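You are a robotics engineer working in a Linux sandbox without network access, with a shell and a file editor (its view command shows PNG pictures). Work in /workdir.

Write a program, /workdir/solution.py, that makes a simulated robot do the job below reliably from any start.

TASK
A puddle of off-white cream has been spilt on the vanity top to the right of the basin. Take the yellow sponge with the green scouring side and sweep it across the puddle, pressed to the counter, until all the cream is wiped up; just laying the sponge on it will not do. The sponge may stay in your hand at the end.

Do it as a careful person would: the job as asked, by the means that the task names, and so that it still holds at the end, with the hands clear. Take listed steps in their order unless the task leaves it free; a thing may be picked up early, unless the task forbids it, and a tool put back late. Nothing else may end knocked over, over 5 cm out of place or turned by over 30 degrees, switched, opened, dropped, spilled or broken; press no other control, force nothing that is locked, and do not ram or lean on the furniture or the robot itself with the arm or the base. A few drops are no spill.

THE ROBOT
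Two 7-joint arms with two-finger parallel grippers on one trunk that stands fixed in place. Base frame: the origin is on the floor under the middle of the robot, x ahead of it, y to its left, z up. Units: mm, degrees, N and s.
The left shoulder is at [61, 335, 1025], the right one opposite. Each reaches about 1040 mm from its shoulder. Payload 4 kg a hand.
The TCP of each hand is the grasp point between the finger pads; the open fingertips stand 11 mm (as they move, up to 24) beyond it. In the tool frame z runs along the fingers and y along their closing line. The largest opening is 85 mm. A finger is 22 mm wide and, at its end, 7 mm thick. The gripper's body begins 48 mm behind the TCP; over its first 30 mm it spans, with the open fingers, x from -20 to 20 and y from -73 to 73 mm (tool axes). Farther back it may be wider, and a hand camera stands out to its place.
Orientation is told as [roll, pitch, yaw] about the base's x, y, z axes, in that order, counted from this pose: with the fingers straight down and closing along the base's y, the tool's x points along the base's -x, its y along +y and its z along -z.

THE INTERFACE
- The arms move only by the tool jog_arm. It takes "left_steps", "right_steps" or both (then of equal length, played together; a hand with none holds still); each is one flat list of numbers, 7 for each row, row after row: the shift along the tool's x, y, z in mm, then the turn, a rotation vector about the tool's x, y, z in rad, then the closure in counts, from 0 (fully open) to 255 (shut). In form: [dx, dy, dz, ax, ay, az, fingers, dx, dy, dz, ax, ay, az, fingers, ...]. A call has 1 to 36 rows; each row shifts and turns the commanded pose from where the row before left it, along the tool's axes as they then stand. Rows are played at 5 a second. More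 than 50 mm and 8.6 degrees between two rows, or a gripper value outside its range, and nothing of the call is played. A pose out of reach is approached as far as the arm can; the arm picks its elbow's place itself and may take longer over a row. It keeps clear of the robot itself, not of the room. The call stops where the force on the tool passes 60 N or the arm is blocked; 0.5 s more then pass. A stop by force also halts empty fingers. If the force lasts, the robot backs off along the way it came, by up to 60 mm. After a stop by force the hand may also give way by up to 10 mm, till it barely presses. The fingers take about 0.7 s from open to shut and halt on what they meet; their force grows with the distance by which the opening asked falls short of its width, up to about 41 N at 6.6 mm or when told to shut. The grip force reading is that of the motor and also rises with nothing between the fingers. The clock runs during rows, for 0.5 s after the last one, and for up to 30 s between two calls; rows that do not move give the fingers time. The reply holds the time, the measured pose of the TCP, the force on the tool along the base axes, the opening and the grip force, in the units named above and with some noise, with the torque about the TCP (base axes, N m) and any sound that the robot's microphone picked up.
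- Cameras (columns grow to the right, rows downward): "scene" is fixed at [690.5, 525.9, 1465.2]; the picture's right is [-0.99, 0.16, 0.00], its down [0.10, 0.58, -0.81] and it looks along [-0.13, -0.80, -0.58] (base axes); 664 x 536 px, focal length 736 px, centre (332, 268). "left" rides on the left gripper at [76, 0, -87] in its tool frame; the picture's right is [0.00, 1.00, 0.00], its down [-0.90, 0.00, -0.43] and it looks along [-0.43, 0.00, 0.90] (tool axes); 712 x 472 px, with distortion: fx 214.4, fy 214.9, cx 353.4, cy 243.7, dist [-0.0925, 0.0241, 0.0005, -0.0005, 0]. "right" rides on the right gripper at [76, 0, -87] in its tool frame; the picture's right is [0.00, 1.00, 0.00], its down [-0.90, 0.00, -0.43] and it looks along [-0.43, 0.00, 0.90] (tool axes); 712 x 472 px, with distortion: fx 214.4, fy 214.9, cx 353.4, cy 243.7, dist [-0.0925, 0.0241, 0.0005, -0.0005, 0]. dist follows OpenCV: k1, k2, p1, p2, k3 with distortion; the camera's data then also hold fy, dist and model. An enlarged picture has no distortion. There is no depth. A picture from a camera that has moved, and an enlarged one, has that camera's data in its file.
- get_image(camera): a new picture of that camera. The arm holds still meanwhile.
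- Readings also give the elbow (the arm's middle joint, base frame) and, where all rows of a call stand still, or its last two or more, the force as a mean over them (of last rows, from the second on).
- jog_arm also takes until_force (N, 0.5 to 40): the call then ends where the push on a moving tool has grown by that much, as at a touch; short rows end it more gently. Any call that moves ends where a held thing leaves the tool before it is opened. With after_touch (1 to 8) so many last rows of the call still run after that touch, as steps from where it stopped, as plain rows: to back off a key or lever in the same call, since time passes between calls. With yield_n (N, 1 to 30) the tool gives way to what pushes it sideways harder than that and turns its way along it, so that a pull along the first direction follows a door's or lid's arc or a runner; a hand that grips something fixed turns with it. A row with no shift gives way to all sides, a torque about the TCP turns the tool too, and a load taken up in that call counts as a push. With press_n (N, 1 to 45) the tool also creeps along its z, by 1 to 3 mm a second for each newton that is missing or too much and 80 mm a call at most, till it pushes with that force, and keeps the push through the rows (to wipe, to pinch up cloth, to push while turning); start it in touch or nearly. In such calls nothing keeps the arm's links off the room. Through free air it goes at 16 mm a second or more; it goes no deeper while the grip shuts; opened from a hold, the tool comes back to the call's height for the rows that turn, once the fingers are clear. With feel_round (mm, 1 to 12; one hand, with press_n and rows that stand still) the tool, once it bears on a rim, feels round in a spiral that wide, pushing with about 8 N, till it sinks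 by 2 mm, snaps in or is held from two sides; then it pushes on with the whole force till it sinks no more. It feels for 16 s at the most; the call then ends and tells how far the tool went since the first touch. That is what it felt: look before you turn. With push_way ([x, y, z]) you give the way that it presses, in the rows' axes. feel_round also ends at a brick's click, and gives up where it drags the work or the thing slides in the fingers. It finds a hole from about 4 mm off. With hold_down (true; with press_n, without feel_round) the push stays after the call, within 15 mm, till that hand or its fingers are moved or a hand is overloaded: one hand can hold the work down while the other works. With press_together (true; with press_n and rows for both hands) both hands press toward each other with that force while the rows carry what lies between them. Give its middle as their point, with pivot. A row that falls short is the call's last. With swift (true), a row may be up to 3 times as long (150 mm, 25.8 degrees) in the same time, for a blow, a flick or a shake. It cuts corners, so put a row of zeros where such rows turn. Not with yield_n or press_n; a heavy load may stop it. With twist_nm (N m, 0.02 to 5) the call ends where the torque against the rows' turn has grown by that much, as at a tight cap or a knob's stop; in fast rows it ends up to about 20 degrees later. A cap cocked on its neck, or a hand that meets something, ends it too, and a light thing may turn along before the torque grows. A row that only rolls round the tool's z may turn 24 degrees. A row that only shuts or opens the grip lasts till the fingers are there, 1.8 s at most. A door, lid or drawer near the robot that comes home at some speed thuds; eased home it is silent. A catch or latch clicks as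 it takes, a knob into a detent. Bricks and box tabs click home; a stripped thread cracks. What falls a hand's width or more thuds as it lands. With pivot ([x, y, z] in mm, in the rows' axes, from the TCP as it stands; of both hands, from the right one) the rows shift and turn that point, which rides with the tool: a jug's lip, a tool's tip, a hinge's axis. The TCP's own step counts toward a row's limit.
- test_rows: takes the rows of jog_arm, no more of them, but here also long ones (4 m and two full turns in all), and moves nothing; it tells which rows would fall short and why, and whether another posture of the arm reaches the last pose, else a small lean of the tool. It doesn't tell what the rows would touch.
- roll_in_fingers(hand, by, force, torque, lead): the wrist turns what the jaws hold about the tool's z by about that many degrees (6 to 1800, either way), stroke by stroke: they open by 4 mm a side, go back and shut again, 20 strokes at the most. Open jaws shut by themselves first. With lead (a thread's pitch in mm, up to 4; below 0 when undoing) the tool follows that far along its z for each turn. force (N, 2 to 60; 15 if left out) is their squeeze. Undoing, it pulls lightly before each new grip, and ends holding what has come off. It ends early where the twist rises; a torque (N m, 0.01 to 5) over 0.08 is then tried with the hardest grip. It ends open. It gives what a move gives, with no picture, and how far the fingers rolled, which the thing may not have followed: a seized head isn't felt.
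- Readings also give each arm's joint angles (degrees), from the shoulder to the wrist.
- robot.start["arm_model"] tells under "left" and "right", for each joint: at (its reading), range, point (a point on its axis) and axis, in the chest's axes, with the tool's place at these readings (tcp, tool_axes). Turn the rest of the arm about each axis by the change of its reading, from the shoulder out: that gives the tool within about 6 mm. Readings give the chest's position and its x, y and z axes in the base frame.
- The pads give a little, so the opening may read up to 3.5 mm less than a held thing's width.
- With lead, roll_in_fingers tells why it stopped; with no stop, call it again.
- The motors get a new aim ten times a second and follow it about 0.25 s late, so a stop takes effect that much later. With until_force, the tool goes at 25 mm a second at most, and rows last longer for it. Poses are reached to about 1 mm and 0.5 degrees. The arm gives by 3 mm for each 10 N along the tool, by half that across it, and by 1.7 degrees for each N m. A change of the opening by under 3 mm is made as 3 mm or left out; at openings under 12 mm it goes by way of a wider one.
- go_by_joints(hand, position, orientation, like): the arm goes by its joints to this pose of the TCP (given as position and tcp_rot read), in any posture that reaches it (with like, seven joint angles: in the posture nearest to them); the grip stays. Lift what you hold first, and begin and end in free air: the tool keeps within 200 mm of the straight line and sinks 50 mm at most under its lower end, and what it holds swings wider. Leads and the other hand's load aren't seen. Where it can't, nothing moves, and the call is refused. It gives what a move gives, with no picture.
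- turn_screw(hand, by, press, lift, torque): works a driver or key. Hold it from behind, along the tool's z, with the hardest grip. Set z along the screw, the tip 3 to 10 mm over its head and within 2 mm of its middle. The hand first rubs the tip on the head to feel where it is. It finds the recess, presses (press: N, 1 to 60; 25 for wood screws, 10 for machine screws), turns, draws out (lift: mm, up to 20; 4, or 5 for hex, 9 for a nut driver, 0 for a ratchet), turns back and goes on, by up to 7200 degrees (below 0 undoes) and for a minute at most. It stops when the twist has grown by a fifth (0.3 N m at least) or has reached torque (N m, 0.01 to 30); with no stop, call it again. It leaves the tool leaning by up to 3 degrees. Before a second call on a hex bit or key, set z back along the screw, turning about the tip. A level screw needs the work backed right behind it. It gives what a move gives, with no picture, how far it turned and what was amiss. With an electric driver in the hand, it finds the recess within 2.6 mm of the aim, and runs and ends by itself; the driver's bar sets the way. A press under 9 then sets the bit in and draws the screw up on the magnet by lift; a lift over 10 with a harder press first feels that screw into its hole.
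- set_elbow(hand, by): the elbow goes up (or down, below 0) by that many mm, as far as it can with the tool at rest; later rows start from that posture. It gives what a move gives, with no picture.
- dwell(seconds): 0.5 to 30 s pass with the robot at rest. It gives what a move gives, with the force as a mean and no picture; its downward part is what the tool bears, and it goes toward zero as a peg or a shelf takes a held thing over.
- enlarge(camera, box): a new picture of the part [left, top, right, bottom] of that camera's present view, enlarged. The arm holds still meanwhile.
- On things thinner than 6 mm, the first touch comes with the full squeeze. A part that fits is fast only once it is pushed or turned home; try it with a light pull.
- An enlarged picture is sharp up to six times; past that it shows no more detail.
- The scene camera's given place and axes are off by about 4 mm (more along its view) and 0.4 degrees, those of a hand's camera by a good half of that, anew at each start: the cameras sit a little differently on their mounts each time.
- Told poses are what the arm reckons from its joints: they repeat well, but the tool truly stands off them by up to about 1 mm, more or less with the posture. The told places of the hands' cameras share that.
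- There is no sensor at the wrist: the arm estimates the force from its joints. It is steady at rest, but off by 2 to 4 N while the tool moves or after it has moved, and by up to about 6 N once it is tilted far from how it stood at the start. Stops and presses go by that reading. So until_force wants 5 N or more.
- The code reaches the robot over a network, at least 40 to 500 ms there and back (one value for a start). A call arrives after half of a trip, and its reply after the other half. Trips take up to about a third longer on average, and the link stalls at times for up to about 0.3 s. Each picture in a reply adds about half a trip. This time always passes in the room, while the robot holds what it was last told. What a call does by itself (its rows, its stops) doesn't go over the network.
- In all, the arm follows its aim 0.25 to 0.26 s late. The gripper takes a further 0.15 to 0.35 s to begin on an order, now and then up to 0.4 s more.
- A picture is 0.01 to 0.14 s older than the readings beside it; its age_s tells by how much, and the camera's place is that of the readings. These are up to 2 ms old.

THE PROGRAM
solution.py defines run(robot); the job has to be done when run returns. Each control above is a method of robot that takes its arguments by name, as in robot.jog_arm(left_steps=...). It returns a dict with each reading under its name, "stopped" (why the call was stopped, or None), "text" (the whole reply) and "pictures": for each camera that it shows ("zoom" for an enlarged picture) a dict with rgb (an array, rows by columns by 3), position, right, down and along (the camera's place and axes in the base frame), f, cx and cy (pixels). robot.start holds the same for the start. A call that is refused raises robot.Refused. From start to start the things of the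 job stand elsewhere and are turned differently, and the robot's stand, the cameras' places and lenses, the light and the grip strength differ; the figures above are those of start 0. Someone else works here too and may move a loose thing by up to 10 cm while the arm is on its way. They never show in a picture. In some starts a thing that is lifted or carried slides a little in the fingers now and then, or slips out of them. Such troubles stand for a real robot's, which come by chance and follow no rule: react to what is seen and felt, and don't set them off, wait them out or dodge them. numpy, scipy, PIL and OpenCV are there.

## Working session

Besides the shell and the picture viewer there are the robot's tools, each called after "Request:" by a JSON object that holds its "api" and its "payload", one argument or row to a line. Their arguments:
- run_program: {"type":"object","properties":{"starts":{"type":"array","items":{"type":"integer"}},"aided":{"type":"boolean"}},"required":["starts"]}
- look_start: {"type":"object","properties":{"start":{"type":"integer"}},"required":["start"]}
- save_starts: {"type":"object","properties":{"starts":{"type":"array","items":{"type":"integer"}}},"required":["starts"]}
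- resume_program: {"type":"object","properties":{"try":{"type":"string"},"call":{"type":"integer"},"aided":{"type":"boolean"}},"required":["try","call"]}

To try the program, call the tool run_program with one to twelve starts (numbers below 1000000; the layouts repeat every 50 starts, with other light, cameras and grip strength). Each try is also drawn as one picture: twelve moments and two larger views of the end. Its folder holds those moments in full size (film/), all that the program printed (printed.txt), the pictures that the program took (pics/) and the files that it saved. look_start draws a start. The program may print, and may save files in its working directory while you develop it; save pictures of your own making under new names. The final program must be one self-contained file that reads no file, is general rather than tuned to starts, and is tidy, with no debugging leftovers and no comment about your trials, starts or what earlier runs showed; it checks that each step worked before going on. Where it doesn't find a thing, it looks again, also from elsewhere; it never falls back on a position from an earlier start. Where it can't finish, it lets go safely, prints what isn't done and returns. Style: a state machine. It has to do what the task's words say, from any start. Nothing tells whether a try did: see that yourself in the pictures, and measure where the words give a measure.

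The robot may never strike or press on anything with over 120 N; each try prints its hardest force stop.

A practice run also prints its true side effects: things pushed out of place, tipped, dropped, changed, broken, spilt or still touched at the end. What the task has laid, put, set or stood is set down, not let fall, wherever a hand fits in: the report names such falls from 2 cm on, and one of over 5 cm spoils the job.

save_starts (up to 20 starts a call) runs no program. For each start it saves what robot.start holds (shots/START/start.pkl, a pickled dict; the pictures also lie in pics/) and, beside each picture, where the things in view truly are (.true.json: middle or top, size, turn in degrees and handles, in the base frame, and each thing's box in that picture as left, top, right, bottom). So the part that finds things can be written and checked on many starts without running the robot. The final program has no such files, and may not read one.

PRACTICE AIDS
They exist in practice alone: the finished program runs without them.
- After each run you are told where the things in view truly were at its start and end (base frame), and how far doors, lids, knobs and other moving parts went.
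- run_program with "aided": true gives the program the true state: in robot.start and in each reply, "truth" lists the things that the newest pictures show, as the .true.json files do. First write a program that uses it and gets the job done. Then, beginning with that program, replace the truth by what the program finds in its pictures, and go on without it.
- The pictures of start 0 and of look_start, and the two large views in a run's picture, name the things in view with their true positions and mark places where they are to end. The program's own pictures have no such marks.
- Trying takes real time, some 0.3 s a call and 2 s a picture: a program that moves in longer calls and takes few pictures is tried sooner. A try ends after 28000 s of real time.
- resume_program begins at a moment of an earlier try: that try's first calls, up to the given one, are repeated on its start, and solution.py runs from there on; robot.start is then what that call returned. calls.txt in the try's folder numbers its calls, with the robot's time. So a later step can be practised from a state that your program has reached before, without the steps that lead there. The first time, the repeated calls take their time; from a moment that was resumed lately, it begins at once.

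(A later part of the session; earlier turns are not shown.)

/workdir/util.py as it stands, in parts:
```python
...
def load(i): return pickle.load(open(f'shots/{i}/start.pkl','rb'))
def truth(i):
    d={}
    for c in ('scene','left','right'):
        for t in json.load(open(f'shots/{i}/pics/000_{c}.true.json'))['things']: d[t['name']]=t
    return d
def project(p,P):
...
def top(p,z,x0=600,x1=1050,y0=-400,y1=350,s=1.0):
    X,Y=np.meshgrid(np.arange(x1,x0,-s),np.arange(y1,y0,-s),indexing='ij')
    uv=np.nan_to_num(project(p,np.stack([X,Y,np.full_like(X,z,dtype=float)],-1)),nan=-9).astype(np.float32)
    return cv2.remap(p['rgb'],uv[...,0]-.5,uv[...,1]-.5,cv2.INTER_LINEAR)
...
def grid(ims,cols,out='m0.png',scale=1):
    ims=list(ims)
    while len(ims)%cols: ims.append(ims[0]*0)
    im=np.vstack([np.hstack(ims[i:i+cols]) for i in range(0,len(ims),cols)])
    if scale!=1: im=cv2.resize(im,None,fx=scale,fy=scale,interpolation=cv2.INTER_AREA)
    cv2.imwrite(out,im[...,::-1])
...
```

View /workdir/m0.png

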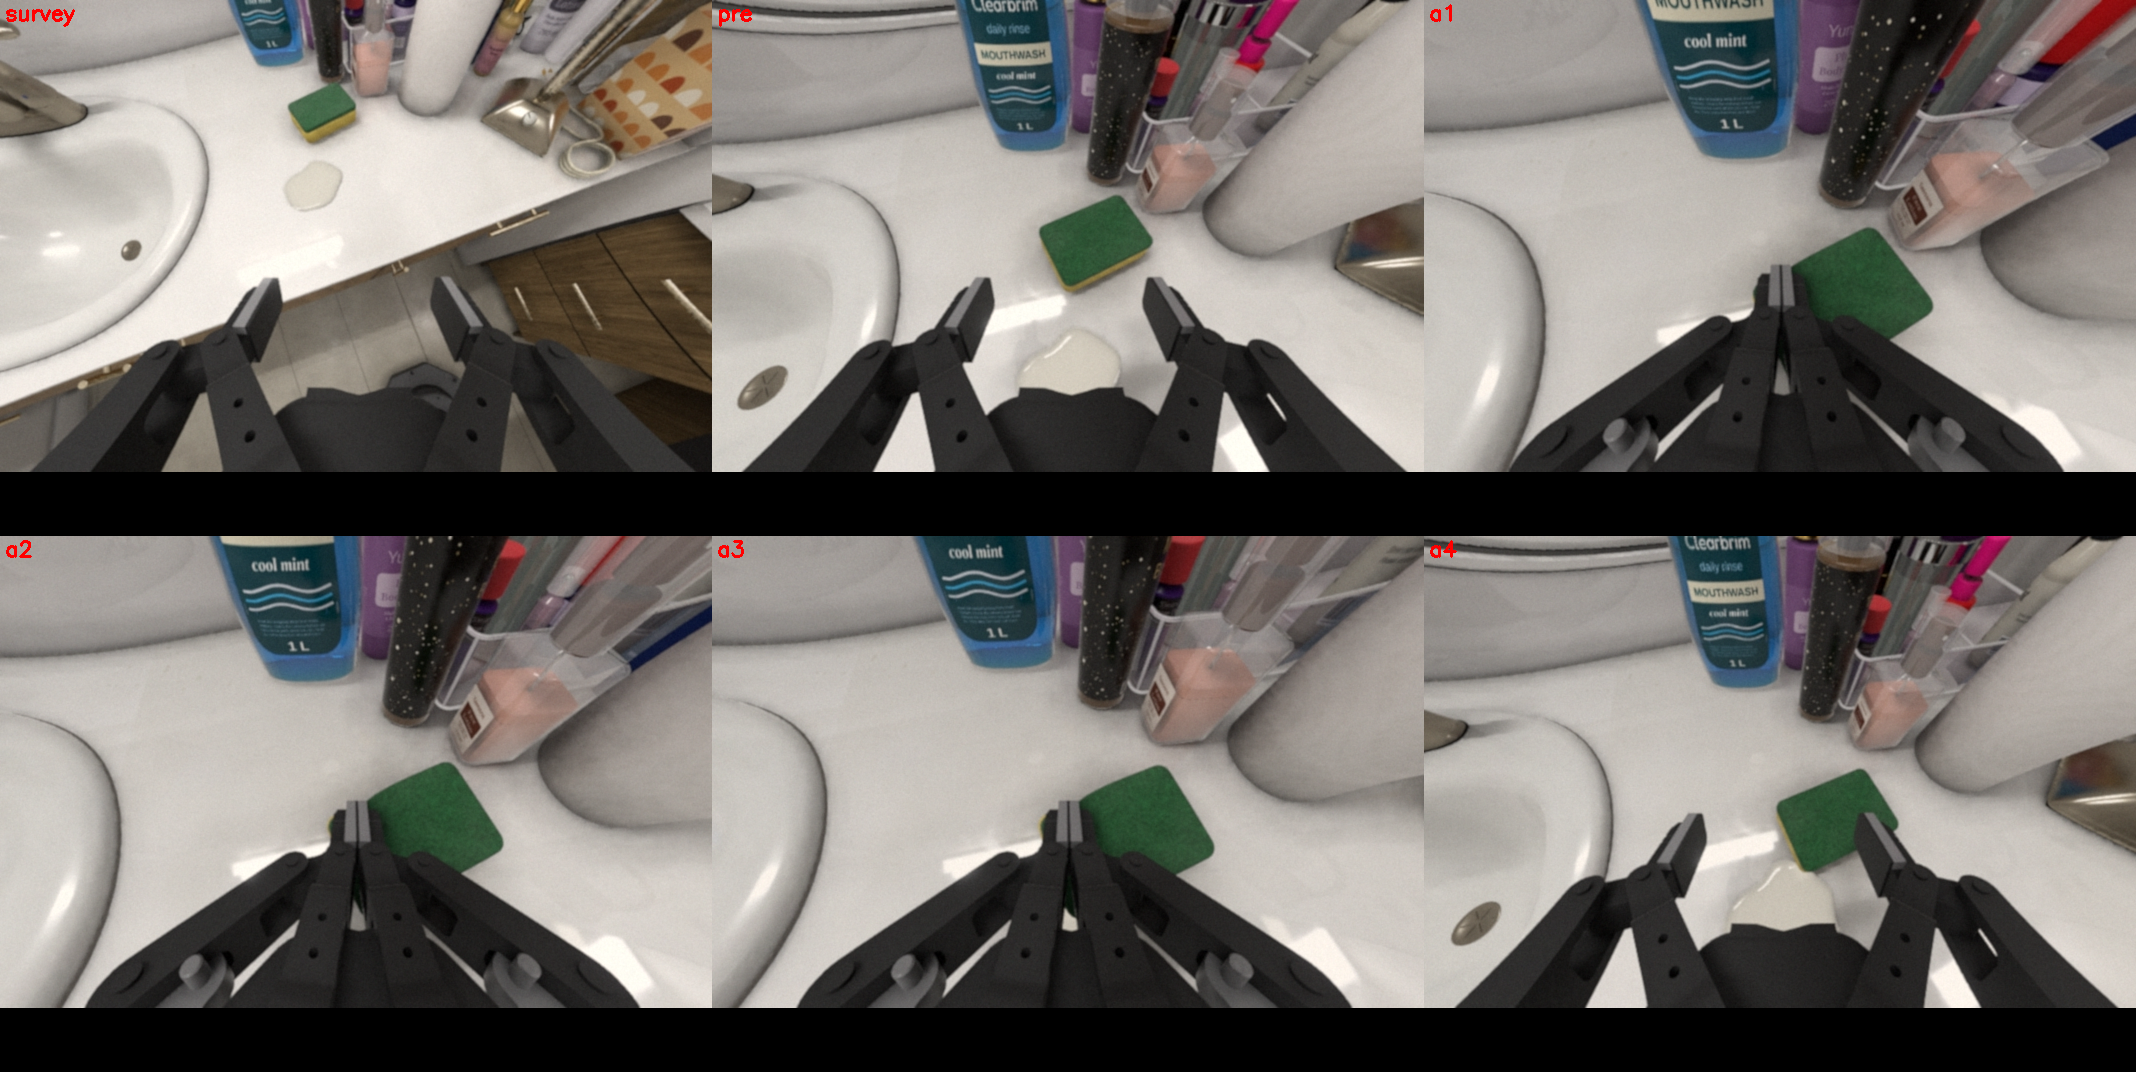

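```bash
cd /workdir; python3 -c "
from util import *
for i in range(0,35,2):
    p=load(i)['pictures']['scene'];t=truth(i)['sponge']
    uv=project(p,[*t['centre'][:2],911]).astype(int)
    g=p['rgb'][uv[1]-4:uv[1]+5,uv[0]-4:uv[0]+5].reshape(-1,3)
    print(i,g.mean(0).round(),g.std(0).round(1))
p=pickle.load(open('runs/003_start0/survey_zoom.pkl','rb'))
print(p['rgb'][335:392:2,500])
p=pickle.load(open('runs/003_start0/held.pkl','rb'))
print(p['rgb'][210:400:10,355])
cv2.imwrite('m0.png',cv2.resize(pickle.load(open('runs/003_start0/survey_zoom.pkl','rb'))['rgb'][160:400,400:610,::-1],None,fx=4,fy=4,interpolation=cv2.INTER_CUBIC))
"
```

```text
0 [57. 91. 63.] [4.5 4.9 4.6]
2 [47. 92. 60.] [4.8 5.  4.8]
4 [ 59. 107.  69.] [3.6 4.4 3.7]
6 [ 53. 102.  64.] [6.2 7.  6.4]
8 [ 69. 101.  77.] [2.5 2.7 2.5]
10 [58. 97. 70.] [5.2 5.4 5.3]
12 [ 56. 103.  77.] [4.4 5.  4.5]
14 [49. 83. 60.] [3.7 4.4 4.1]
16 [47. 83. 50.] [4.2 5.  4.4]
18 [50. 89. 56.] [3.  3.8 3.2]
20 [ 54. 100.  66.] [5.3 5.7 5.3]
22 [ 56. 105.  67.] [7.3 7.8 7.5]
24 [51. 97. 62.] [2.7 3.2 2.9]
26 [52. 89. 59.] [4.8 5.5 5.1]
28 [ 55. 105.  69.] [5.2 5.9 5.3]
30 [52. 85. 57.] [3.  3.5 3.1]
32 [60. 96. 67.] [3.3 4.1 3.7]
34 [ 64. 100.  71.] [3.6 4.2 3.8]
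[[ 41  73  47]
 [ 37  70  44]
 [ 42  72  49]
 [ 41  76  48]
 [ 44  79  50]
 [ 33  67  39]
 [ 32  57  34]
 [ 47  63  47]
 [ 55  62  39]
 [130 121  72]
 [117 104  46]
 [123 109  51]
 [123 108  54]
 [121 106  51]
 [115 103  50]
 [109  96  45]
 [102  87  40]
 [ 99  88  52]
 [ 73  70  56]
 [ 79  74  66]
 [ 85  83  74]
 [ 95  93  83]
 [101  99  87]
 [112 108  96]
 [136 133 123]
 [145 144 133]
 [145 144 136]
 [147 148 138]
 [148 149 140]]
[[176 178 171]
 [ 44  75  51]
 [ 48  81  55]
 [ 41  78  46]
 [ 45  82  52]
 [ 40  77  49]
 [ 37  75  44]
 [ 36  68  44]
 [ 28  62  37]
 [ 32  61  38]
 [ 25  55  31]
 [ 29  56  35]
 [ 26  52  33]
 [ 22  47  28]
 [ 21  47  27]
 [ 21  47  25]
 [ 15  38  21]
 [ 14  34  16]
 [ 14  29  16]]
```

View /workdir/m0.png

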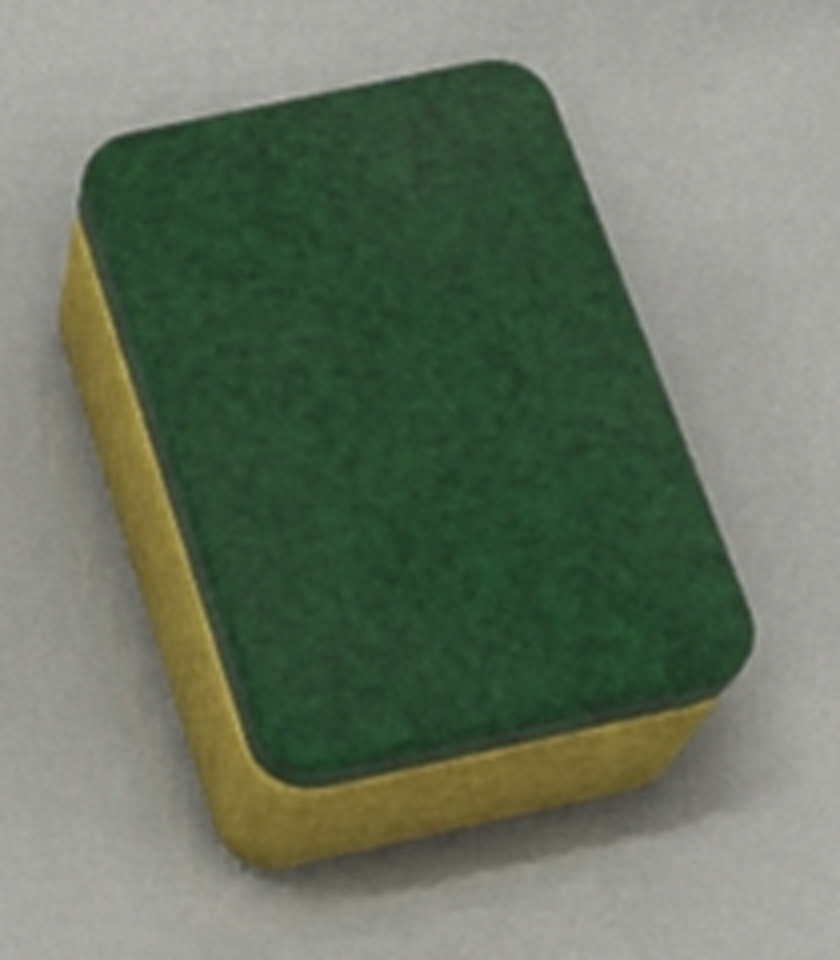

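```bash
cd /workdir; cat > vis.py <<'E'
import cv2
import numpy as np
from scipy import ndimage
from scipy.optimize import least_squares

SPONGE_LENGTH, SPONGE_WIDTH, SPONGE_HEIGHT = 90.0, 60.0, 31.0
PAD_THICKNESS, CORNER_RADIUS = 5.0, 8.0

def way(angle):
    return np.array([np.cos(np.radians(angle)), np.sin(np.radians(angle))])

def lens(picture):
    matrix = np.array([[picture["f"], 0, picture["cx"]], [0, picture.get("fy", picture["f"]), picture["cy"]], [0, 0, 1.0]])
    axes = np.array([picture["right"], picture["down"], picture["along"]], float)
    dist = picture.get("dist")
    return matrix, np.zeros(5) if dist is None else np.array(dist, float), axes

def rays(picture, pixels):
    matrix, dist, axes = lens(picture)
    flat = cv2.undistortPointsIter(np.asarray(pixels, float).reshape(-1, 1, 2), matrix, dist, None, None, (cv2.TERM_CRITERIA_COUNT, 30, 0)).reshape(-1, 2)
    return np.column_stack([flat, np.ones(len(flat))]) @ axes

def on_level(picture, directions, z):
    eye = np.asarray(picture["position"], float)
    return eye[:2] + directions[:, :2] * ((z - eye[2]) / directions[:, 2:])

def green_mask(rgb):
    r, g, b = cv2.split(cv2.GaussianBlur(rgb.astype(np.float32), (0, 0), 0.7))
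    mask = (g - r > 0.19 * g + 2) & (g - b > 0.11 * g + 2)
    return ndimage.binary_fill_holes(ndimage.binary_opening(mask, iterations=1))

def outline(mask):
    v, u = np.nonzero(mask[:, 1:] != mask[:, :-1])
    w, t = np.nonzero(mask[1:] != mask[:-1])
    return np.vstack([np.column_stack([u + 1.0, v + 0.5]), np.column_stack([t + 0.5, w + 1.0])])

def pad_gap(pose, picture, directions):
    x, y, z, angle = pose
    axes = np.array([way(angle), way(angle + 90)])
    core = np.array([SPONGE_LENGTH, SPONGE_WIDTH]) / 2 - CORNER_RADIUS
    gaps = []
    for level in (z - 1, z - PAD_THICKNESS):
        q = np.abs((on_level(picture, directions, level) - [x, y]) @ axes.T) - core
        gaps.append(np.linalg.norm(np.maximum(q, 0), axis=1) + np.minimum(q.max(axis=1), 0) - CORNER_RADIUS)
    return np.min(gaps, axis=0)

def fit_pad(picture, mask, top=None):
    directions = rays(picture, outline(mask))
    if directions[:, 2].max() > -0.2:
        return None
    eye_z = picture["position"][2]
    z = top
    if top is None:
        _, sides, _ = cv2.minAreaRect(on_level(picture, directions, eye_z - 1000).astype(np.float32))
        z = eye_z - 1000 * (SPONGE_LENGTH + SPONGE_WIDTH) / sum(sides)
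    middle, sides, angle = cv2.minAreaRect(on_level(picture, directions, z).astype(np.float32))
    guess = np.array([*middle, z, angle + (90 if sides[1] > sides[0] else 0)])
    def misfit(pose):
        return pad_gap(pose, picture, directions)
    pose = least_squares(misfit, guess, loss="cauchy", f_scale=1.0).x
    gap = misfit(pose)
    return pose, np.mean(np.abs(gap) < 2.0), np.median(np.abs(gap))

def find(picture, top=None):
    labels, n = ndimage.label(green_mask(picture["rgb"]))
    out=[]
    for k in range(1, n + 1):
        m = labels == k
        if m.sum() < 150: continue
        f = fit_pad(picture, m, top)
        if f is not None: out.append((*f, m.sum()))
    return sorted(out,key=lambda f:-f[1])
E
cat > t1.py <<'E'
from util import *; from vis import *
np.set_printoptions(precision=1,suppress=True)
def tr(t):
    c=np.array(t['corners']);e=c[1]-c[0];f=c[2]-c[1]
    if np.hypot(*e[:2])<75: e=f
    return np.array([*t['centre'][:2],911.5,np.degrees(np.arctan2(e[1],e[0]))])
def show(p,T,top=None):
    o=[]
    for pose,q,m,n in find(p,top):
        d=pose-T;d[3]=(d[3]+90)%180-90;o.append(f'{d} q{q:.2f} m{m:.2f} n{n}')
    return ' | '.join(o)
for i in range(35):
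    s=load(i);print(i,show(s['pictures']['scene'],tr(truth(i)['sponge'])))
for run,i,names in (('003_start0',0,['survey','survey_zoom','pre','around']),('006_start14',14,['survey','pre'])):
    for n in names: print(run,n,show(pickle.load(open(f'runs/{run}/{n}.pkl','rb')),tr(truth(i)['sponge'])))
E
python3 t1.py
```

```text
0 [-0.  23.9 15.9 -0.8] q1.00 m0.44 n3438
1 [-0.5 22.9 27.  -0.8] q1.00 m0.31 n1790
2 [ 10.  -10.7  22.9  -0.1] q1.00 m0.30 n4561
3 [ 4.2 14.6 11.8  0.4] q1.00 m0.28 n4023
4 [-1.1 22.5 18.7 -0. ] q1.00 m0.37 n3856
5 [ 3.2 -3.5 11.   0.9] q1.00 m0.37 n1749
6 [10.   8.3 27.4  0.6] q1.00 m0.18 n4975
7 [-1.6 53.1 35.9  0.2] q1.00 m0.47 n1540
8 [-11.9  19.4  11.5   1.2] q1.00 m0.54 n2396
9 [-0.  20.5 21.   0.2] q1.00 m0.27 n4220
10 [-2.4 29.2 27.8  0.6] q1.00 m0.48 n3794
11 [11.4 22.  15.1  0.6] q1.00 m0.43 n3761
12 [ 13.1 -15.   19.   -0. ] q1.00 m0.34 n3648
13 [ 5.5 18.  14.  -0.3] q1.00 m0.36 n2517
14 [-1.9 23.5 28.9 -0.7] q1.00 m0.35 n1730
15 [ 2.6 17.6 17.1  0.2] q1.00 m0.28 n4288
16 [ 7.9 13.6 19.9  0. ] q1.00 m0.28 n3331
17 [ 3.6 17.4 30.8  0.5] q1.00 m0.27 n4321
18 [ 9.   5.2 17.7  0.1] q1.00 m0.22 n4442
19 [ 8.4 19.9 22.1  0.3] q1.00 m0.37 n4064
20 [15.1  7.9 27.6  0.1] q1.00 m0.29 n3306
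21 [20.6  2.4 31.2  0.1] q1.00 m0.25 n3823
22 [ 17.8 -12.3  25.2   0.2] q1.00 m0.29 n3850
23 [ 3.8 -4.5 21.3  0.8] q1.00 m0.21 n5079
24 [11.  -6.2 17.  -0.7] q1.00 m0.33 n4391
25 [11.3  7.9 31.7 -0. ] q1.00 m0.31 n4140
26 [10.8 10.7 22.8 -0.4] q1.00 m0.27 n4751
27 [ 6.7 15.9 11.   0.7] q1.00 m0.28 n3837
28 [ -4.6 -16.3  37.2  -0.1] q1.00 m0.31 n4741
29 [15.3 22.1 30.1  0.4] q1.00 m0.32 n1898
30 [ 9.8 19.5 19.4  0.1] q1.00 m0.28 n3629
31 [ 6.1 26.  13.5 -0.1] q1.00 m0.28 n3056
32 [-2.3 18.6 22.  -1.3] q1.00 m0.36 n3094
33 [-2.6 12.6 16.2 -0.6] q1.00 m0.27 n3407
34 [16.6 18.3 20.6  0.2] q1.00 m0.27 n4118
003_start0 survey [-3.2  4.8  8.  -0. ] q1.00 m0.35 n2374
003_start0 survey_zoom [-6.5  7.9 13.8 -0.1] q1.00 m0.21 n20323
003_start0 pre [-2.8  0.9  8.2  0.1] q1.00 m0.28 n7693
003_start0 around [-1.9  1.9  5.3  0.1] q0.77 m0.37 n20187
006_start14 survey [ 0.6 -1.7  2.5  0.1] q1.00 m0.39 n1717
006_start14 pre [-2.9 -0.2  6.9 -0.3] q1.00 m0.20 n5806
```

```bash
cd /workdir; cat > t2.py <<'E'
from util import *; import vis; from vis import *
np.set_printoptions(precision=1,suppress=True)
def cal(p):
    labels,n=ndimage.label(green_mask(p['rgb']));k=np.argmax(np.bincount(labels.ravel())[1:])+1
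    d=rays(p,outline(labels==k));pose=find(p,911.5)[0][0]
    def f(v):
        vis.SPONGE_LENGTH,vis.SPONGE_WIDTH,vis.CORNER_RADIUS=v[3:6]
        return pad_gap([v[0],v[1],911.5,v[2]],p,d)
    m=on_level(p,d,910).mean(0)
    r=least_squares(f,[*m,pose[3],90,60,8],loss='cauchy');vis.SPONGE_LENGTH,vis.SPONGE_WIDTH,vis.CORNER_RADIUS=90,60,8
    return r.x
a=np.array([cal(load(i)['pictures']['scene']) for i in range(35)]);print(a[:,3:].mean(0),a[:,3:].std(0))
e=a[:,:2]-[truth(i)['sponge']['centre'][:2] for i in range(35)];print(e.mean(0),e.std(0))
for run,i,names in (('003_start0',0,['survey','survey_zoom','pre']),('006_start14',14,['survey','pre'])):
    for n in names: print(run,n,cal(pickle.load(open(f'runs/{run}/{n}.pkl','rb'))))
E
python3 t2.py
```

```text
[92.4 62.4  7.3] [0.9 0.8 0.8]
[1.  1.6] [4.7 5. ]
003_start0 survey [ 752.3 -100.4  173.6   92.3   62.     6.5]
003_start0 survey_zoom [ 752.4 -100.4  173.5   94.4   63.7    7. ]
003_start0 pre [ 749.8 -100.2  173.7   93.5   63.3    7.7]
006_start14 survey [947.4  83.8 103.   90.6  60.5   6.4]
006_start14 pre [944.2  83.9 102.7  93.1  62.6   7. ]
```

```bash
cd /workdir; cat > t3.py <<'E'
from util import *
def maps(p,ox=0,oy=0):
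    im=top(p,880,600+ox,1000+ox,-250+oy,250+oy,1).astype(np.float32)
    f=cv2.GaussianBlur(im,(0,0),1.5)+1
    t=np.log(f[...,0]*f[...,1])/2-np.log(f[...,2]);L=f.mean(2)
    ok=L>120;t-=np.median(t[ok])
    print(np.round(np.median(t[205:235,190:220]),3),np.round(np.median(L[205:235,190:220])/np.median(L[ok]),2),np.median(L[ok]).round(),end=' | ')
    c=cv2.applyColorMap(np.clip(t*2000+80,0,255).astype(np.uint8),cv2.COLORMAP_TURBO)[...,::-1].copy();c[L<0.6*np.median(L[ok])]=0
    return c
ims=[]
for r,n,o in (('003_start0','survey',(0,0)),('003_start0','survey_zoom',(0,0)),('006_start14','survey',(50,100)),('006_start14','pre',(50,100)),('004_start0','z5',(0,0)),('004_start0','l5',(0,0)),('004_start0','l4',(0,0)),('003_start0','pressed',(0,0))):
    ims.append(maps(pickle.load(open(f'runs/{r}/{n}.pkl','rb')),*o))
for i,o in ((4,(0,0)),(6,(0,0)),(7,(0,0)),(12,(-50,100)),(20,(50,50)),(22,(50,50)),(34,(-50,0)),(16,(0,50))):
    ims.append(maps(load(i)['pictures']['scene'],*o))
grid(ims,4)
E
python3 t3.py
```

```text
0.043 0.94 229.0 | 0.042 0.95 166.0 | 0.041 0.95 228.0 | 0.041 1.03 197.0 | 0.003 0.98 160.0 | 0.003 0.98 189.0 | 0.004 0.98 201.0 | 0.042 0.97 177.0 | 0.052 0.95 240.0 | 0.046 0.95 228.0 | 0.037 0.95 191.0 | 0.036 0.95 227.0 | 0.045 0.92 226.0 | 0.052 0.92 234.0 | 0.044 0.9 216.0 | 0.048 0.97 194.0 | 
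```

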